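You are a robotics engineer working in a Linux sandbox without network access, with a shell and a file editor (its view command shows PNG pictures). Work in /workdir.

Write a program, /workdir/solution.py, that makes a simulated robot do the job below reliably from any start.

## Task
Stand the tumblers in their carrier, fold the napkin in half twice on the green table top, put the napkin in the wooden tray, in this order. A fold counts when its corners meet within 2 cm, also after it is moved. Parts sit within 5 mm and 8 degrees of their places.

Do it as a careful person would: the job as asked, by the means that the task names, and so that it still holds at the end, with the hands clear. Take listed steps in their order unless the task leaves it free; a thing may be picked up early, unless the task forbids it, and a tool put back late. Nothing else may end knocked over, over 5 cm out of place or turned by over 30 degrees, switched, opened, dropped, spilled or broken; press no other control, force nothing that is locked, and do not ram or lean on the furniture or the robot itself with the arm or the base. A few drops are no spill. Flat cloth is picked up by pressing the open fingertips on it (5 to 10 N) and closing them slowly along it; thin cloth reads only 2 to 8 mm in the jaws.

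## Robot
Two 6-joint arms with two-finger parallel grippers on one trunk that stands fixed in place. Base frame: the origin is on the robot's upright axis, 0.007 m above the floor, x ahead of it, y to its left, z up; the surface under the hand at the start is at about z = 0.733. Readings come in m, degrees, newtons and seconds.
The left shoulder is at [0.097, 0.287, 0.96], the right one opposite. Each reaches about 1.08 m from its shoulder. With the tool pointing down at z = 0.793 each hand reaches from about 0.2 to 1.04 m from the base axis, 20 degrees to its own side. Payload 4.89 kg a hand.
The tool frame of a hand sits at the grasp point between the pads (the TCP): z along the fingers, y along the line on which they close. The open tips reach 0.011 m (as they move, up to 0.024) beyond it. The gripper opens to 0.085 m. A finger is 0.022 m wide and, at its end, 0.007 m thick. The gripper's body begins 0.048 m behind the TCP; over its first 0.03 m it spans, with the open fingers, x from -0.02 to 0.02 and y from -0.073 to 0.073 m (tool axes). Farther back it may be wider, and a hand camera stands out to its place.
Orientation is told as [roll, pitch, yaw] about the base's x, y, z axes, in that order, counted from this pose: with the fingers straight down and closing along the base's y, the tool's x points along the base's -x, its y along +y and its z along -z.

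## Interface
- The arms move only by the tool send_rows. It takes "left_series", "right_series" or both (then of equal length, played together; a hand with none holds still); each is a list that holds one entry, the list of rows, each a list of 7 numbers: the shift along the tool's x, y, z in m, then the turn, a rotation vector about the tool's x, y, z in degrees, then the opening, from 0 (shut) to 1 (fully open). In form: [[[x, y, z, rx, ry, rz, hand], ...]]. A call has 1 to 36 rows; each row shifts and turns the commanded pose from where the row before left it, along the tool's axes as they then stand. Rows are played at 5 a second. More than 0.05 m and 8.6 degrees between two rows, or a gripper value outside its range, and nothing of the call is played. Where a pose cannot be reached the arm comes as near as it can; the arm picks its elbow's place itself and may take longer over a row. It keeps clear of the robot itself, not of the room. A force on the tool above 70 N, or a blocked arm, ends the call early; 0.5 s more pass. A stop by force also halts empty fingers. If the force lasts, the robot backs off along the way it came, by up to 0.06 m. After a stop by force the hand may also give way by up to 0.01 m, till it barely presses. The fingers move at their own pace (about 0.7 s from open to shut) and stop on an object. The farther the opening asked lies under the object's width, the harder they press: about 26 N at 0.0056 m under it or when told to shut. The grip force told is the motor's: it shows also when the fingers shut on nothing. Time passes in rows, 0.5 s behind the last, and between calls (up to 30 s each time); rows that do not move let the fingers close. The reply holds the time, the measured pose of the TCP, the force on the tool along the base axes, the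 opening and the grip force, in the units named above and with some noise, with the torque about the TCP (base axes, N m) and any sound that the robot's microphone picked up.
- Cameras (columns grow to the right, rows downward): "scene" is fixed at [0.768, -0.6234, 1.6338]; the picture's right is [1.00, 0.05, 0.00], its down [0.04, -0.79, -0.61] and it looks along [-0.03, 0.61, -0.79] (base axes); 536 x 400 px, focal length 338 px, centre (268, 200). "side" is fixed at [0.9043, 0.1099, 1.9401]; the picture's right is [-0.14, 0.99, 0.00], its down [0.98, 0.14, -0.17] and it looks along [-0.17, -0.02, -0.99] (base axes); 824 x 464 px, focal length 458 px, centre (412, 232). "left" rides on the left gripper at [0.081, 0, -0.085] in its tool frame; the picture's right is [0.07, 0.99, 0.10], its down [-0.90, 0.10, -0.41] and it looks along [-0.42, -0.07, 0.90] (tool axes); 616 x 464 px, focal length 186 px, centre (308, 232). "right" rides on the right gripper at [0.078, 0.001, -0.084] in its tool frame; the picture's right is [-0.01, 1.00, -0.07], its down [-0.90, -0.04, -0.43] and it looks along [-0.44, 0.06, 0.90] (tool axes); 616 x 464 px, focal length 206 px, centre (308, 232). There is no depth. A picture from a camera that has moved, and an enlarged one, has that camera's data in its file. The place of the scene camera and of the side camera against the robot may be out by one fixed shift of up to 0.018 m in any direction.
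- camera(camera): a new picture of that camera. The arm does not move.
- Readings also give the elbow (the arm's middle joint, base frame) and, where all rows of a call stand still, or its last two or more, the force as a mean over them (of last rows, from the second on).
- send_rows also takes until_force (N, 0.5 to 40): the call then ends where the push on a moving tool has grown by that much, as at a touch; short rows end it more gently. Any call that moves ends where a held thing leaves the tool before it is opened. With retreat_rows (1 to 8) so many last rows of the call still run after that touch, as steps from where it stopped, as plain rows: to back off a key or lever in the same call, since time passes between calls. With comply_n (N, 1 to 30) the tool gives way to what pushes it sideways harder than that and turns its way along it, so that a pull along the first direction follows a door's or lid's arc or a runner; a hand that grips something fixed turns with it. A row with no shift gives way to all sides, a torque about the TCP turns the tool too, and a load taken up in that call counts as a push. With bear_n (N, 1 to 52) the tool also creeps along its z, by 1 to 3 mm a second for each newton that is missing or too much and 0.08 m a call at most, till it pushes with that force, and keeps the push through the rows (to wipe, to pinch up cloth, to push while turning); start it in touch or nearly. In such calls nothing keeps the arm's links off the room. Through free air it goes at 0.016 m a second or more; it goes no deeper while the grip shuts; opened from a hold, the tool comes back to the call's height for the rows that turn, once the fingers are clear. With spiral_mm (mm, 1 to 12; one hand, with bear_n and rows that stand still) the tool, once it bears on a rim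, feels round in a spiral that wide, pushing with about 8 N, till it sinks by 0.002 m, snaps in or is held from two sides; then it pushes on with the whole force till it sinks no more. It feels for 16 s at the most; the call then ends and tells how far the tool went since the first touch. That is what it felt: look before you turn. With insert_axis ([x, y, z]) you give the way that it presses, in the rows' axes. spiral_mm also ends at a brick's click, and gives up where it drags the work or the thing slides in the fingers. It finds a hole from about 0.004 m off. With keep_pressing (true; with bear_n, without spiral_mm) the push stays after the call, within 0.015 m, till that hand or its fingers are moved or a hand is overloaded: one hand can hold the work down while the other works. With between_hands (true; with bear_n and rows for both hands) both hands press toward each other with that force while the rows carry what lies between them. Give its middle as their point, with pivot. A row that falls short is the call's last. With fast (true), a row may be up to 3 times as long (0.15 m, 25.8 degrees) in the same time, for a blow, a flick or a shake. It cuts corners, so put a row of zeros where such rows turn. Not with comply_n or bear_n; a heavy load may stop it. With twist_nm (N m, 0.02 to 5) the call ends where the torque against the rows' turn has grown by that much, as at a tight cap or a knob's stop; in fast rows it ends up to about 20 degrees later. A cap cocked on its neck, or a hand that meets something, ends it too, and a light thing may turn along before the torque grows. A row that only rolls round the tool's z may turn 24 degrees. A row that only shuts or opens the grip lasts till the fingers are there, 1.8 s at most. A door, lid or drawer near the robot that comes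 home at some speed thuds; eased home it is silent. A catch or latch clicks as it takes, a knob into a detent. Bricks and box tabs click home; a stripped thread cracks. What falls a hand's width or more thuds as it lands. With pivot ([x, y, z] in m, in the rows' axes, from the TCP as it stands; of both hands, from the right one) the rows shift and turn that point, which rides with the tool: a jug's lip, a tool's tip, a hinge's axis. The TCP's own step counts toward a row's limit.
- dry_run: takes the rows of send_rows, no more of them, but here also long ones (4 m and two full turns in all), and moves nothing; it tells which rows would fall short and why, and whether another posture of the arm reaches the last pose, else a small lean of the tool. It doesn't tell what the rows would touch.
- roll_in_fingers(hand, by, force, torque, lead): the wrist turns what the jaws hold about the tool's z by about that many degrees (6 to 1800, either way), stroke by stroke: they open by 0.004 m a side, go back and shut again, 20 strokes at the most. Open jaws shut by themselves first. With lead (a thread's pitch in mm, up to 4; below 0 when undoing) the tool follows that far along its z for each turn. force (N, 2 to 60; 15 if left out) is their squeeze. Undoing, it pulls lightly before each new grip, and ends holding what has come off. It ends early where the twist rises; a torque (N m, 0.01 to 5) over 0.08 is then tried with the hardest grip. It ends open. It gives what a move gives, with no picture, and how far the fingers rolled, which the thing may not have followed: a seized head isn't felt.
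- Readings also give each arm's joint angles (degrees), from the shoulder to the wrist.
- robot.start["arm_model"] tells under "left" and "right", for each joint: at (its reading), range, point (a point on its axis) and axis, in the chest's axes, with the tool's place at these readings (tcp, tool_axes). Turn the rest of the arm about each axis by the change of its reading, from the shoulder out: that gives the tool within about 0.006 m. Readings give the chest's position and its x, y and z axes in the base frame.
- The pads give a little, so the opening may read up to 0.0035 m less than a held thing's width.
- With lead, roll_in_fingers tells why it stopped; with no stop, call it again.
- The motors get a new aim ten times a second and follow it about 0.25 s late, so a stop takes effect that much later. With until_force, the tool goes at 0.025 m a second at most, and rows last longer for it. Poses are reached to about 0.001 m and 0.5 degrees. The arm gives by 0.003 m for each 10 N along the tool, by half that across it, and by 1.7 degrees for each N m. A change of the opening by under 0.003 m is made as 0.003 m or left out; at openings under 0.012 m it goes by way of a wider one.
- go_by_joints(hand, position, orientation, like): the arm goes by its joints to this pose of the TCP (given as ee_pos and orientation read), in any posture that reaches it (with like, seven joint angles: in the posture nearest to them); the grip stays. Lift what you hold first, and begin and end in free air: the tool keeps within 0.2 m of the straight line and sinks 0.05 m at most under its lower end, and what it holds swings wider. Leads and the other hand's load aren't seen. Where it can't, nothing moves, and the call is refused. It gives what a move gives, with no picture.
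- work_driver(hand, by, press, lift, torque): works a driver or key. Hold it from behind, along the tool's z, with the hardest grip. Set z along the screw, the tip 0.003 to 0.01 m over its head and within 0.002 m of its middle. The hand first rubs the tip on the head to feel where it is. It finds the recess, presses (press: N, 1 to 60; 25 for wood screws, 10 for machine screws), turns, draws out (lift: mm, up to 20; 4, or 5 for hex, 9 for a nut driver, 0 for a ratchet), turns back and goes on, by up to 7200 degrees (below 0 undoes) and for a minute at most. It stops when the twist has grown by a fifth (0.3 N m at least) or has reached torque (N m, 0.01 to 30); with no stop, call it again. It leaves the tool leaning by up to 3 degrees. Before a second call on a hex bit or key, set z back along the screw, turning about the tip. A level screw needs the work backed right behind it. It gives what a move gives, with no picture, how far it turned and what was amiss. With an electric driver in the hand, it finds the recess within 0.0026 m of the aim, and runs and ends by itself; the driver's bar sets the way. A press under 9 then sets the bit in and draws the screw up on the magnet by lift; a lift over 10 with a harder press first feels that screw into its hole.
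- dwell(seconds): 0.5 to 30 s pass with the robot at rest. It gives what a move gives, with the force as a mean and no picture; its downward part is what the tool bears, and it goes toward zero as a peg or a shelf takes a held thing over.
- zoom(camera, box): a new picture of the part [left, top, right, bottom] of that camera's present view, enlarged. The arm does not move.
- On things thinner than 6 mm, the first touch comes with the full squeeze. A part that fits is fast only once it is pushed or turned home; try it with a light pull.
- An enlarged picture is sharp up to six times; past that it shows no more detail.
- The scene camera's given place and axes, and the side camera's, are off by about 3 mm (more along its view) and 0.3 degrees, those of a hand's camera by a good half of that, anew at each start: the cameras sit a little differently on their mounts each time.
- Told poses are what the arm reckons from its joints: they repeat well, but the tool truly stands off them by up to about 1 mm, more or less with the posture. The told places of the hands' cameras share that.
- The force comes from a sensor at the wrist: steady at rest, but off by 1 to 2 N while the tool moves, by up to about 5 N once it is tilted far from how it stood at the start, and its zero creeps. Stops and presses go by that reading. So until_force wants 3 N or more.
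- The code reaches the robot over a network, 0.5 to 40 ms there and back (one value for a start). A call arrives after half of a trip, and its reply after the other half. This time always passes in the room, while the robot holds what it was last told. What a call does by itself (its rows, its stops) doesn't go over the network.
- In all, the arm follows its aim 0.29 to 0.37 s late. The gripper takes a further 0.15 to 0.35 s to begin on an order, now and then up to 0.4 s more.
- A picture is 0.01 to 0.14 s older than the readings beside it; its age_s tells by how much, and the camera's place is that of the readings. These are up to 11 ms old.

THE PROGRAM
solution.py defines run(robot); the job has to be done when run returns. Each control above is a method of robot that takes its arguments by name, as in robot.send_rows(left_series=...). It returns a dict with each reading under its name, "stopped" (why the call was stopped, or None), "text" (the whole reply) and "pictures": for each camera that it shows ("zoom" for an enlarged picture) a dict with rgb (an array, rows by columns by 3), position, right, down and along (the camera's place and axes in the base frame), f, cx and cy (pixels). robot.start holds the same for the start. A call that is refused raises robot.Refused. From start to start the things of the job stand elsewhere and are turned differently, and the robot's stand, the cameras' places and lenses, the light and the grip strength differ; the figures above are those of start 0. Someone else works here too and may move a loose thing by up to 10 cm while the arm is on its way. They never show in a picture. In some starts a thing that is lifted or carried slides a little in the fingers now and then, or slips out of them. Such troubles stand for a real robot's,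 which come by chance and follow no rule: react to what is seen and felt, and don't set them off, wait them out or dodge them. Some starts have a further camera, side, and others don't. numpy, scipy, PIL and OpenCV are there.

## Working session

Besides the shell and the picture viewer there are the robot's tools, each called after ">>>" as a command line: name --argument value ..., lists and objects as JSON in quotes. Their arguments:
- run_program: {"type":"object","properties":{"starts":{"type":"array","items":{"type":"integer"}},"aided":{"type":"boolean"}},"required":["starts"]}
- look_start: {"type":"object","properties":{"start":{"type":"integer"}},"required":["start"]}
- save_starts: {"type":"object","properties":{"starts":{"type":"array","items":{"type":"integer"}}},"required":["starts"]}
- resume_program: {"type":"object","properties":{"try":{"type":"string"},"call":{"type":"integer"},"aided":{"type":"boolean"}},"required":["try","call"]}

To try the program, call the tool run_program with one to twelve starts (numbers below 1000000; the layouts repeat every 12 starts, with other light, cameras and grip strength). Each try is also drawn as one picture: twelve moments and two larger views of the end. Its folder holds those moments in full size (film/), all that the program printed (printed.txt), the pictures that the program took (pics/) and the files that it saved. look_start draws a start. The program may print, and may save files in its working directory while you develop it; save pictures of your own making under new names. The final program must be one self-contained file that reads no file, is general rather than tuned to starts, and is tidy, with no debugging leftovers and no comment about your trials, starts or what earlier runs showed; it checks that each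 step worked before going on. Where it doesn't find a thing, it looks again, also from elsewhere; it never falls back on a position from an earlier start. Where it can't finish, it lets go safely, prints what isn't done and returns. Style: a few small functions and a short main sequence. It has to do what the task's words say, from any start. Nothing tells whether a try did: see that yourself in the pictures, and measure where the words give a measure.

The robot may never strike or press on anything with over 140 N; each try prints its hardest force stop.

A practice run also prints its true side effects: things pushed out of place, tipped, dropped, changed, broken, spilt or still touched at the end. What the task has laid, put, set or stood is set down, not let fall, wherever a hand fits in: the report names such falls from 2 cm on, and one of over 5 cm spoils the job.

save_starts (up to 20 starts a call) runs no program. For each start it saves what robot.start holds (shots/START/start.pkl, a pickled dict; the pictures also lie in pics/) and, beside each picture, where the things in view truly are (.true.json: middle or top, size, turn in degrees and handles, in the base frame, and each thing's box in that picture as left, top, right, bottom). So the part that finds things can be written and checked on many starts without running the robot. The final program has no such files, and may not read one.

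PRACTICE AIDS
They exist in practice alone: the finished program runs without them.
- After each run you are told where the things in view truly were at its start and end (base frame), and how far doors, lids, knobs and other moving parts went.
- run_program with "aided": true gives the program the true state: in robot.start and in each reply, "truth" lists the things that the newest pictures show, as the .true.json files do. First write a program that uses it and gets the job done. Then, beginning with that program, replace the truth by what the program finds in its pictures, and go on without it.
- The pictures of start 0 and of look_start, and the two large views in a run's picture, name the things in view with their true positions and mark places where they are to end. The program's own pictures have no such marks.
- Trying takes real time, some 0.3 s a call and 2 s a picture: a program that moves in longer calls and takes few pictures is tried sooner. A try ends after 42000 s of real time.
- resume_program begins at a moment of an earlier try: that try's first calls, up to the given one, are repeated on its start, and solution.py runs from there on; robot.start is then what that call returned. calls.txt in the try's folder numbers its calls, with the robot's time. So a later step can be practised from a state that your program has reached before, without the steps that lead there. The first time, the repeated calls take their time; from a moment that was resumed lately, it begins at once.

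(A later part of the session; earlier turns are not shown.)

View /workdir/v/a.png

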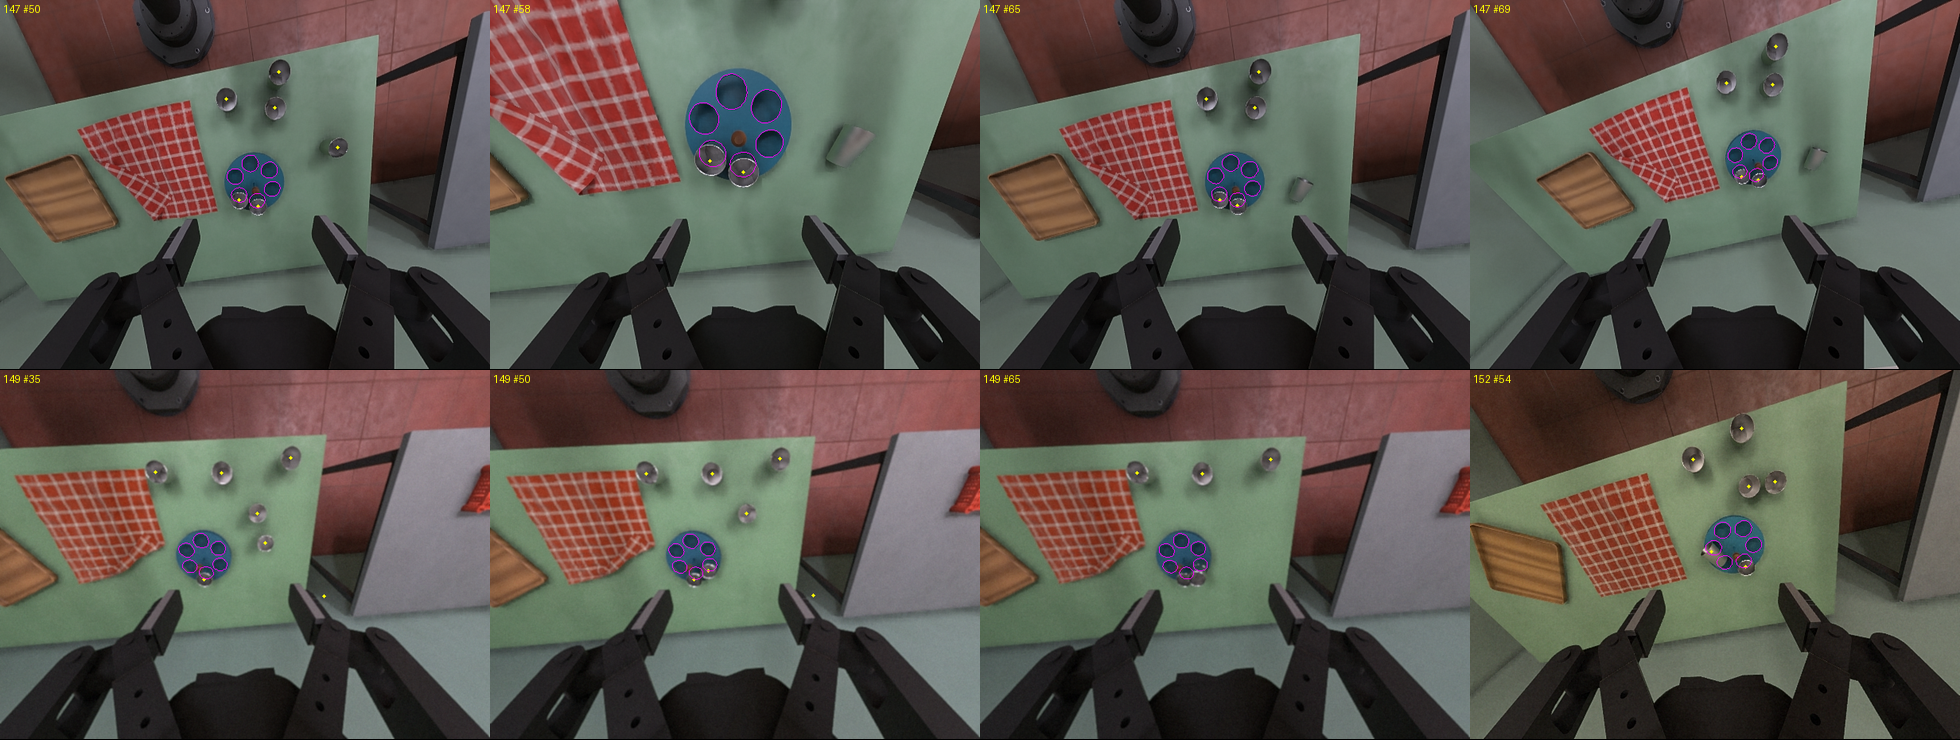

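```bash
cd /workdir && cat build.sh && wc -l src/* dev/* && cat src/a_motion.py src/b_vision.py
```

```text
#!/bin/bash
# build.sh [extra dev files] : src/*.py + dev/wrap.py (+extras) -> solution.py
cd /workdir; cat src/[a-z]_*.py dev/wrap.py "$@" > solution.py && python3 -m pyflakes solution.py 2>/dev/null | grep -v "imported but\|redefinition\|never used"; python3 -c "import ast;ast.parse(open('solution.py').read())"
  150 src/a_motion.py
  212 src/b_vision.py
   71 src/c_table.py
  107 src/d_tumblers.py
  150 src/e_napkin.py
   23 src/f_main.py
   30 dev/e1.py
   44 dev/e2.py
   82 dev/e3.py
   41 dev/e4.py
   25 dev/e5.py
   82 dev/e6.py
    4 dev/ids.py
   79 dev/lib0.py
   44 dev/lib1.py
    7 dev/mkids.py
   78 dev/t1.py
   62 dev/wrap.py
 1291 total
"""Stand the tumblers in their carrier, fold the napkin twice and lay it in the tray.

Once the table is found, all places are in its frame: x inward from the near edge,
y along that edge to the left, z up from the top. Metres and degrees throughout.
"""
from collections import namedtuple

import cv2
import numpy as np
from scipy import ndimage, optimize
from scipy.spatial.transform import Rotation

SIDE = {"left": 1, "right": -1}
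OPEN = 0.085
UP = np.array([0.0, 0.0, 1.0])
FINGERS_DOWN = np.diag([-1.0, 1.0, -1.0])

Pose = namedtuple("Pose", "tcp axes width")


class Trouble(Exception):
    """A step did not work."""


# ---------------------------------------------------------------- moving

def spin(axis, angle):
    return Rotation.from_euler(axis, angle, degrees=True).as_matrix()


def unit(angle):
    return np.stack([np.cos(np.radians(angle)), np.sin(np.radians(angle))], -1)


def bearing(v):
    return np.degrees(np.arctan2(v[1], v[0]))


def wrap(angle, period=360):
    return (angle + period / 2) % period - period / 2


def at(xy, z):
    xy = np.asarray(xy, float)
    return np.concatenate([xy, np.full(xy.shape[:-1] + (1,), z)], -1)


def attitude(yaw, lean=0.0):
    """Tool axes: the fingers lean toward the bearing yaw and close across it."""
    return spin("z", yaw) @ spin("y", -lean) @ FINGERS_DOWN


def tip_reach(width):
    """How far the fingertips, which move on an arc, stand out beyond the TCP."""
    return 0.024 - 0.057 + np.sqrt(0.057 ** 2 - (width / 2 - 0.005) ** 2)


def tips(point, axes, width, shut_to=None):
    """The pose with the fingertips at this point (once they have shut to shut_to)."""
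    reach = tip_reach(width if shut_to is None else shut_to)
    return Pose(np.asarray(point, float) - axes[:, 2] * reach, axes, width)


def shifted(pose, by):
    return pose._replace(tcp=pose.tcp + by)


def rows_between(a, b, count):
    turn = Rotation.from_matrix(a.axes.T @ b.axes).as_rotvec(degrees=True) / count
    frames = a.axes @ Rotation.from_rotvec(np.outer(range(count), turn), degrees=True).as_matrix()
    step = (b.tcp - a.tcp) / count
    return [[*map(float, step @ f), *map(float, turn), min(float(b.width) / OPEN, 1.0)] for f in frames]


class Rig:
    """The robot, seen from the table's frame."""

    def __init__(self, robot):
        self.robot, self.reading = robot, robot.start
        self.origin, self.axes = np.array([0.6, 0.0, 0.735]), np.eye(3)
        self.width = dict.fromkeys(SIDE, OPEN)
        self.camera_error = dict.fromkeys(SIDE, np.zeros(3))

    def local(self, point):
        return (np.asarray(point) - self.origin) @ self.axes

    def pose(self, hand):
        axes = self.axes.T @ spin("xyz", self.reading[hand + "_orientation"]) @ FINGERS_DOWN
        return Pose(self.local(self.reading[hand + "_ee_pos"]), axes, self.width[hand])

    def gap(self, hand):
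        return self.reading[hand + "_grip_width"]

    def push(self, hands):
        return np.array([self.reading[hand + "_force"][2] for hand in hands])

    def holds(self, hand):
        return self.gap(hand) > self.width[hand] + 0.003

    def reaches(self, hand, pose):
        """Whether upper arm and forearm span the way from the shoulder to the wrist."""
        wrist = pose.tcp - 0.242 * pose.axes[:, 2] - self.local([0.06, 0.42 * SIDE[hand], 0.96])
        offset = np.degrees(np.arcsin(0.1335 / max(np.hypot(*wrist[:2]), 0.1335)))
        normal = at(unit(bearing(wrist) + SIDE[hand] * offset + 90), 0)
        link = np.cross(pose.axes[:, 2], normal)
        wrist = wrist - 0.1 * link / np.linalg.norm(link)
        return np.linalg.norm(wrist - normal * (wrist @ normal)) < 0.805

    def move(self, *stages, step=0.045, **options):
        """Go through the stages, each a pose for one or both hands, in straight lines."""
        last = {hand: self.pose(hand) for hand in stages[0]}
        rows = {hand: [] for hand in last}
        for stage in stages:
            count = 1 + int(max(max(
                np.linalg.norm(pose.tcp - last[hand].tcp) / step,
                Rotation.from_matrix(last[hand].axes.T @ pose.axes).magnitude() / np.radians(8),
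            ) for hand, pose in stage.items()))
            for hand, pose in stage.items():
                rows[hand] += rows_between(last[hand], pose, count)
            last = stage
        for first in range(0, len(rows[hand]), 36):
            series = {hand + "_series": [part[first:first + 36]] for hand, part in rows.items()}
            self.reading = self.robot.send_rows(**series, **options)
            self.width.update({hand: series[hand + "_series"][0][-1][6] * OPEN for hand in rows})
            if self.reading["stopped"]:
                break
        return all(np.linalg.norm(self.pose(hand).tcp - pose.tcp) < 0.004 for hand, pose in last.items())

    def go(self, *stages, **options):
        """A move that has to arrive."""
        if not self.move(*stages, **options):
            raise Trouble(self.reading["stopped"] or "a hand did not get to its place")

    def grip(self, hands, width, rows=1, **options):
        self.move(*[{hand: self.pose(hand)._replace(width=width) for hand in hands}] * rows, **options)

    def rise(self, hands, height):
        poses = {hand: self.pose(hand) for hand in hands}
        stage = {hand: shifted(pose, UP * max(height - pose.tcp[2], 0)) for hand, pose in poses.items()}
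        if not self.move(stage):
            self.go(stage)

    def look(self, hand):
        shot = self.robot.camera(camera=hand)["pictures"][hand]
        pose = self.pose(hand)._replace(width=self.gap(hand))
        place = self.local(shot["position"]) - pose.axes @ self.camera_error[hand]
        axes = np.array([shot["right"], shot["down"], shot["along"]]) @ self.axes
        return View(shot["rgb"], place, axes, shot["f"], [shot["cx"], shot["cy"]], pose)


# ---------------------------------------------------------------- seeing

def hand_boxes(width):
    """One half (y > 0) of the hand as boxes in tool axes; the first five show in its camera."""
    w, t = width / 2, tip_reach(width)
    return np.array([
        [[-0.011, w, t - 0.04], [0.011, w + 0.008, t]],
        [[-0.011, w, t - 0.04], [0.011, w + 0.016, t - 0.024]],
        [[-0.02, w - 0.012, -0.07], [0.02, w + 0.013, t - 0.039]],
        [[-0.014, w, -0.07], [0.014, w + 0.031, t - 0.04]],
        [[-0.02, 0, -0.078], [0.02, 0.073, -0.048]],
        [[0, 0, -0.13], [0.11, 0.045, -0.062]],
        [[-0.07, 0, -0.2], [0.045, 0.07, -0.085]],
    ])


class View:
    """A picture as tints: red, blue and brightness, each relative to the table's green."""

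    def __init__(self, rgb, place, axes, f, centre, pose):
        self.place, self.axes, self.f, self.centre = place, axes, f, np.array(centre)
        logs = np.log(cv2.GaussianBlur(rgb.astype(np.float32), (0, 0), 0.7) + 4)
        self.tint = np.dstack([logs[..., 0] - logs[..., 1], logs[..., 2] - logs[..., 1], logs.mean(2)])
        hidden = np.zeros(rgb.shape[:2], np.uint8)
        for box in hand_boxes(pose.width)[:5]:
            for side in (1, -1):
                corners = np.array(np.meshgrid(*box.T)).reshape(3, -1).T * [1, side, 1]
                outline = self.pixels(pose.tcp + corners @ pose.axes.T).clip(-4000, 4000)
                cv2.fillConvexPoly(hidden, cv2.convexHull(outline.astype(np.int32)), 1)
        self.tint[ndimage.binary_dilation(hidden, iterations=5)] = np.nan
        top = self.sample(at(grid([0.3, place[1]], [0.3, 0.4], 0.008), 0))
        green = top[(top[..., 0] + top[..., 1] < -0.15) & (top[..., 1] < -0.03) & (top[..., 0] < 0.12)]
        self.tint -= np.median(green, 0) if len(green) else np.nan

    def pixels(self, points):
        rays = (points - self.place) @ self.axes.T
        return self.centre - 0.5 + self.f * rays[..., :2] / np.maximum(rays[..., 2:], 1e-3)

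    def sample(self, points):
        """The tints seen at these points; NaN where they are out of sight."""
        where = self.pixels(points).astype(np.float32).reshape(-1, points.shape[-2], 2)
        seen = cv2.remap(self.tint, where, None, cv2.INTER_LINEAR, borderValue=(np.nan,) * 3)
        return seen.reshape(points.shape)


def grid(centre, half, cell):
    spans = [np.arange(c - h, c + h, cell) for c, h in zip(centre, np.broadcast_to(half, 2))]
    return np.stack(np.meshgrid(*spans, indexing="ij"), -1)


def circle(centre, radius, z, count=36):
    return at(np.asarray(centre)[..., None, :] + radius * unit(np.arange(count) * 360 / count), z)


def is_green(tint):
    return (abs(tint[..., 0]) < 0.2) & (tint[..., 0] + tint[..., 1] < 0.25)


def is_steel(tint):
    return (abs(tint[..., 0] + tint[..., 1] - 0.52) < 0.25) & (abs(tint[..., 0] - tint[..., 1]) < 0.17)


def is_blue(tint):
    return tint[..., 1] - tint[..., 0] > 0.4


def is_warm(tint):
    return (tint[..., 0] > 0.3) & (tint[..., 0] - tint[..., 1] > 0.1)


def largest(mask, weight=None):
    """The connected part of the mask that holds the most weight."""
    labels, count = ndimage.label(mask)
    if not count:
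        return mask
    return labels == 1 + np.argmax(ndimage.sum(mask if weight is None else weight, labels, range(1, count + 1)))


def find_edge(view):
    """The point of the table's near edge that lies abreast of the camera."""
    cells = grid([0, view.place[1]], [0.16, 0.4], 0.001)[:, ::8]
    tint = view.sample(at(cells, 0))
    top = ndimage.binary_opening(is_green(tint), np.ones((12, 1)))
    first, columns = top.argmax(0), np.arange(top.shape[1])
    points = cells[first, columns][(first > 8) & is_warm(tint[first - 8, columns])]
    if len(points) < 20:
        return None
    fit = optimize.least_squares(lambda line: np.polyval(line, points[:, 1]) - points[:, 0],
                                 [0, np.median(points[:, 0])], loss="soft_l1", f_scale=0.001)
    return np.array([np.polyval(fit.x, view.place[1]), view.place[1]])


# Proportions of the tea set for a carrier 0.2 m wide; its real size is measured.
PLATE_R, PLATE_Z, HOLE_R, RING_R, SEAT_Z, KNOB_Z = 0.1, 0.028, 0.0263, 0.066, 0.004, 0.119
RIM_R, RIM_Z = 0.0275, 0.071

Carrier = namedtuple("Carrier", "x y turn size")


def holes(carrier):
    return np.array(carrier[:2]) + RING_R * carrier.size * unit(carrier.turn + np.arange(0, 360, 60))


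def contrast(view, measure, centres, radius, z, blur):
    """How much the measure is higher just inside these circles than just outside them."""
    inner, outer = (measure(view.sample(circle(centres, radius + side, z))) * 1.0 for side in (-blur, blur))
    return np.nan_to_num(np.clip(inner - outer, -1, 1)).mean(-1)


def carrier_match(view, carrier, blur):
    k = carrier.size
    plate = contrast(view, lambda t: np.clip(2 * (t[..., 1] - t[..., 0]), 0, 1.6) / 1.6, carrier[:2], PLATE_R * k, PLATE_Z * k, blur)
    empty = contrast(view, lambda t: np.where(is_blue(t), -3 * t[..., 2], np.nan), holes(carrier), HOLE_R * k, PLATE_Z * k, blur)
    full = contrast(view, is_steel, holes(carrier), RIM_R * k, (RIM_Z + SEAT_Z) * k, blur + 0.001)
    return 3 * plate + np.maximum(empty, 0.5 * full).sum()


def find_discs(view, test, cells, z, radius, least):
    """The middles of the discs at this height that pass the colour test, the clearest first."""
    tint = view.sample(at(cells, z))
    cell = cells[1, 0, 0] - cells[0, 0, 0]
    reach = round(1.3 * radius / cell)
    radii = np.hypot(*np.mgrid[-reach:reach + 1, -reach:reach + 1]) * cell / radius
    disc, around = radii < 1, (radii >= 1) & (radii < 1.25)
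    match = cv2.filter2D(test(tint).astype(np.float32), -1, disc / disc.sum() - around / around.sum(),
                         borderType=cv2.BORDER_CONSTANT)
    found = []
    while match.max() > least:
        found.append(cells.reshape(-1, 2)[match.argmax()])
        match[np.linalg.norm(cells - found[-1], axis=2) < 1.5 * radius] = 0
    return found


def find_tumblers(view, size, cells):
    return find_discs(view, is_steel, cells, RIM_Z * size, RIM_R * size, 0.6)


def find_carrier(view):
    cells = grid([0.33, view.place[1]], [0.33, 0.6], 0.003)
    guesses = [Carrier(*centre, turn, size) for size in (0.85, 0.93, 1.01, 1.1, 1.2)
               for centre in find_discs(view, is_blue, cells, PLATE_Z, PLATE_R * size, 0.2)[:1]
               for turn in range(0, 60, 5)]
    if not guesses:
        return None
    carrier = max(guesses, key=lambda guess: carrier_match(view, guess, 0.007))
    for blur in (0.007, 0.004, 0.002):
        simplex = np.array(carrier) + np.eye(5, 4) * blur * [1, 1, 800, 8]
        fit = optimize.minimize(lambda c: -carrier_match(view, Carrier(*c), blur), carrier, method="Nelder-Mead",
                                options={"initial_simplex": simplex, "maxfev": 120})
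        carrier = Carrier(*fit.x)
    return carrier if -fit.fun > 2 else None


def redness(tint):
    return np.nan_to_num(tint[..., 0] + 0.6 * tint[..., 1])


def cloth_mask(tint, cells, floor=0.0):
    """The reddest thing in sight: its checks, with the pale lines between and round them."""
    red, off_table = redness(tint), cells[..., 0] < 0.003
    reddest = np.percentile(np.append(red[(red > 0.6) & ~off_table], 0.9), 92)
    checks = ndimage.binary_opening(red > np.maximum(0.66 * reddest, off_table * (reddest + floor) / 2))
    between = ndimage.binary_closing(checks, np.ones((11, 11)))
    around = (ndimage.distance_transform_edt(~checks) < 8) & is_warm(tint) & ~off_table
    return largest(ndimage.binary_fill_holes(between | around), checks) & checks.any()


def find_napkin(view, cells=None):
    """The points that the napkin covers, on the table top and a little beyond its edge."""
    if cells is None:
        cells = grid([0.26, view.place[1]], [0.34, 0.7], 0.002)
    floor = redness(view.sample(at(grid([-0.045, view.place[1]], [0.02, 0.3], 0.005), 0)))
    cloth = cloth_mask(view.sample(at(cells, 0.003)), cells, np.percentile(floor, 70))
    return cells[cloth] if cloth.sum() > 150 else None


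Square = namedtuple("Square", "centre turn sides")


def frame_round(points):
    """The rectangle round the points that lies along most of their outline."""
    hull = cv2.convexHull(points.astype(np.float32))[:, 0].astype(float)
    edges = (hull - np.roll(hull, 1, 0)).T
    turns = np.arange(-45, 45, 0.25)
    votes = np.exp(-(wrap(turns[:, None] - bearing(edges), 90) / 5) ** 2) @ np.hypot(*edges)
    axes = unit(turns[votes.argmax()] + np.array([0, 90]))
    low, high = (hull @ axes.T).min(0), (hull @ axes.T).max(0)
    return Square((low + high) / 2 @ axes, turns[votes.argmax()], high - low)


def corner(points, turn, signs):
    """The outermost corner on the side given by the signs of two axes, turned by turn."""
    axes = unit(turn + np.array([0, 90])) * np.array(signs)[:, None]
    out = points @ axes.T
    close = np.linalg.norm(out - out[out.sum(1).argmax()], axis=1) < 0.025
    return out[close].max(0) @ axes


def find_tray(view):
    cells = grid([0.303, view.place[1]], [0.3, 0.6], 0.002)
    tint = view.sample(at(cells, TRAY_Z))
    wood = is_warm(tint) & ~ndimage.binary_dilation(cloth_mask(tint, cells), iterations=2)
    wood = largest(ndimage.binary_opening(ndimage.binary_fill_holes(wood), np.ones((7, 7))))
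    if wood.sum() < 5000:
        return None
    tray = frame_round(cells[wood])
    return tray if wood.sum() * 0.002 ** 2 > 0.85 * tray.sides.max() ** 2 else None


TRAY_Z = 0.02
```

```bash
cd /workdir && cat src/c_table.py src/d_tumblers.py
```

```text
# ---------------------------------------------------------------- the table

CAMERA = np.array([0.08, 0.0, -0.083])


def vantage(rig, hand, target, height):
    """A pose in reach from which the hand's camera sees the target as steeply as it can."""
    yaw = np.clip(bearing(np.subtract(target, rig.local([0.06, 0.42 * SIDE[hand], 0])[:2])), -15, 15)
    for lean in range(-8, 45, 2):
        axes, ray = attitude(yaw, lean), attitude(yaw, lean + 8)[:, 2]
        pose = Pose(at(target, 0) + ray * height / ray[2] - axes @ CAMERA, axes, OPEN)
        if rig.reaches(hand, pose):
            break
    return pose


def seek(rig, hand, find, target, height, what):
    """Look for a thing from above the target and, failing that, from other places."""
    for dx, dy, dz in ((0, 0, 0), (-0.04, 0.1, 0.05), (0.04, -0.1, 0.05)):
        pose = vantage(rig, hand, np.add(target, [dx, dy]), height + dz)
        rig.go({hand: pose._replace(width=rig.width[hand]) if rig.holds(hand) else pose})
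        found = find(rig.look(hand))
        if found is not None:
            return found
    raise Trouble(f"the {what} is not to be seen")


def park(rig, *hands):
    rig.rise(hands, 0.18)
    rig.go({hand: Pose(at(rig.local([0.5, 0.42 * SIDE[hand], 0])[:2], 0.25), attitude(0), OPEN) for hand in hands})


def see_edge(rig, yaw, height):
    """One point of the near edge from each hand's camera, held straight above it."""
    axes = attitude(yaw)
    rig.go({hand: Pose(np.array([0.02, 0.33 * side, height]) - axes @ CAMERA, axes, OPEN) for hand, side in SIDE.items()})
    found = [find_edge(rig.look(hand)) for hand in SIDE]
    if any(point is None for point in found):
        raise Trouble("the table's edge is not to be seen")
    return np.array(found)


def set_edge(rig, left, right):
    rig.origin = rig.origin + rig.axes @ at((left + right) / 2, 0)
    rig.axes = rig.axes @ spin("z", bearing(left - right) - 90)


def touch_table(rig, hand):
    """Feel for the height of the top at the barest spot near the edge."""
    view = rig.look(hand)
    cells = grid([0.1, view.place[1]], [0.15, 0.35], 0.005)
    room = ndimage.distance_transform_edt(np.pad(is_green(view.sample(at(cells, 0))), 1))[1:-1, 1:-1]
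    spot = tips(at(cells.reshape(-1, 2)[room.argmax()], 0), attitude(0), 0)
    rig.go({hand: shifted(spot, UP * 0.16)}, {hand: shifted(spot, UP * 0.04)})
    if rig.move({hand: shifted(spot, UP * -0.04)}, step=0.003, until_force=3):
        raise Trouble("the table top is not to be felt")
    rig.origin = rig.origin + UP * (rig.pose(hand).tcp - spot.tcp)
    rig.rise([hand], 0.16)


def find_table(rig):
    """Move the frame onto the table and learn how far each camera sits off its told place."""
    set_edge(rig, *see_edge(rig, 0, 0.45))
    touch_table(rig, "right")
    turned, ahead, opposed = (see_edge(rig, yaw, 0.27) for yaw in (90, 0, -90))
    edge = (turned + opposed) / 2
    for i, hand in enumerate(SIDE):
        rig.camera_error[hand] = rig.camera_error[hand] + [edge[i, 0] - ahead[i, 0], opposed[i, 0] - edge[i, 0], 0]
    set_edge(rig, *edge)


# ---------------------------------------------------------------- the tumblers

LIFT = 0.15


def obstacles(carrier, tumblers):
    k = carrier.size
    knob = [circle(carrier[:2], 0.011 * k, z * k, 8) for z in KNOB_Z - np.array([0, 0.012, 0.024])]
    return np.concatenate(knob + [circle(place, RIM_R * k, (RIM_Z + SEAT_Z) * k, 24) for place in tumblers])


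def clearance(pose, points):
    """The least distance between the hand and these points; below 0 where they meet."""
    boxes, points = hand_boxes(pose.width)[:, None], (points - pose.tcp) @ pose.axes
    points[:, 1] = abs(points[:, 1])
    out = np.maximum(boxes[:, :, 0] - points, points - boxes[:, :, 1])
    return (np.linalg.norm(np.maximum(out, 0), axis=2) + np.minimum(out.max(2), 0)).min()


def round_tumbler(foot, size, yaw, lean, depth, spare):
    """The pose with the fingers on both sides of a tumbler, depth past its rim."""
    axes, across = attitude(yaw, lean), 2 * RIM_R * size
    return tips(foot + UP * RIM_Z * size + axes[:, 2] * depth, axes, across + spare, across)


def roomiest(rig, hand, foot, size, points, holds, spare):
    """The merit, yaw and hold (lean, depth) with which the hand best fits round a tumbler there."""
    options = []
    for lean, depth in holds:
        for yaw in range(-120, 121, 6):
            pose = round_tumbler(foot, size, yaw, lean, depth, spare)
            if rig.reaches(hand, pose) and rig.reaches(hand, shifted(pose, UP * 0.1)):
                room = min(clearance(shifted(pose, UP * up), points) for up in (0, 0.02))
                merit = min(room, 0.01) + 0.3 * depth - 1.2e-4 * abs(lean) - 1e-5 * abs(yaw)
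                options.append((merit, yaw, (lean, depth)))
    return max(options, default=(-1, 0, holds[0]))


def above(rig, hand, pose, up):
    """The pose raised, and drawn toward the robot as far as the arm needs."""
    raised = [shifted(pose, [-back, 0, up]) for back in np.arange(0, 0.2, 0.005)]
    return next((pose for pose in raised if rig.reaches(hand, pose)), raised[0])


def near(places, place, within):
    return [other for other in places if np.linalg.norm(other - place) < within]


def find_tea_set(view):
    """The carrier and as many tumblers as it has holes."""
    carrier = find_carrier(view)
    tumblers = find_tumblers(view, carrier.size, grid([0.25, carrier.y], [0.3, 0.45], 0.002)) if carrier else []
    return (carrier, tumblers[:6]) if len(tumblers) >= 6 else None


def pick_tumbler(rig, hand, place, size, yaw, hold):
    pose = round_tumbler(at(place, 0), size, yaw, *hold, 0.02)
    rig.go({hand: above(rig, hand, pose, 0.12)}, {hand: shifted(pose, UP * (hold[1] + 0.03))})
    seen = near(find_tumblers(rig.look(hand), size, grid(place, 0.055, 0.0007)), place, 0.014)
    if not seen:
        raise Trouble("the tumbler is no longer where it was")
    pose = shifted(pose, at(seen[0] - place, 0))
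    rig.go({hand: shifted(pose, UP * (hold[1] + 0.012))})
    rig.go({hand: pose}, until_force=6)
    rig.grip([hand], 2 * RIM_R * size - 0.014, rows=2)
    if abs(rig.gap(hand) - 2 * RIM_R * size) > 0.006:
        raise Trouble("the tumbler is not between the fingers")
    rig.go({hand: above(rig, hand, rig.pose(hand), LIFT)})


def seat_tumbler(rig, hand, carrier, hole, yaw, hold):
    k = carrier.size
    carrier = seek(rig, hand, find_carrier, np.subtract(carrier[:2], [-0.02, 0]), 0.32, "carrier")
    hole = near(holes(carrier), hole, 0.015)
    if not hole:
        raise Trouble("the carrier is no longer where it was")
    pose = round_tumbler(at(hole[0], SEAT_Z * k), k, yaw, *hold, 0)._replace(width=rig.width[hand])
    rig.go({hand: above(rig, hand, pose, LIFT)}, {hand: shifted(pose, UP * 0.1)})
    rig.go({hand: shifted(pose, UP * 0.055)}, step=0.02)
    rig.move({hand: shifted(pose, UP * -0.005)}, step=0.005, until_force=5)
    if not rig.holds(hand) or rig.pose(hand).tcp[2] - pose.tcp[2] > 0.02:
        raise Trouble("the tumbler did not go into its hole")
    rig.grip([hand], 2 * RIM_R * k + 0.007, rows=2)
    rig.go({hand: shifted(rig.pose(hand), UP * 0.09)}, step=0.02)


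def stand_tumbler(rig):
    """Stand one more tumbler in the farthest free hole; true once there is none left."""
    hand = "left"
    carrier, tumblers = seek(rig, hand, find_tea_set, [0.2, 0.33], 0.5, "tea set")
    free = [hole for hole in holes(carrier) if not near(tumblers, hole, 0.012)]
    if not free:
        return True
    k, hole = carrier.size, max(free, key=lambda hole: hole[0])
    holds = [(lean, depth) for lean in range(-30, 31, 5) for depth in (0.018, 0.028)]
    _, hole_yaw, hold = roomiest(rig, hand, at(hole, SEAT_Z), k, obstacles(carrier, tumblers), holds, 0.007)
    choices = []
    for i, place in enumerate(tumblers):
        if not near(holes(carrier), place, 0.012):
            others = obstacles(carrier, tumblers[:i] + tumblers[i + 1:])
            merit, yaw, _ = roomiest(rig, hand, at(place, 0), k, others, [hold], 0.02)
            choices.append((merit - 0.01 * np.linalg.norm(place - hole), i, yaw))
    _, i, yaw = max(choices)
    pick_tumbler(rig, hand, tumblers[i], k, yaw, hold)
    seat_tumbler(rig, hand, carrier, hole, hole_yaw, hold)
```

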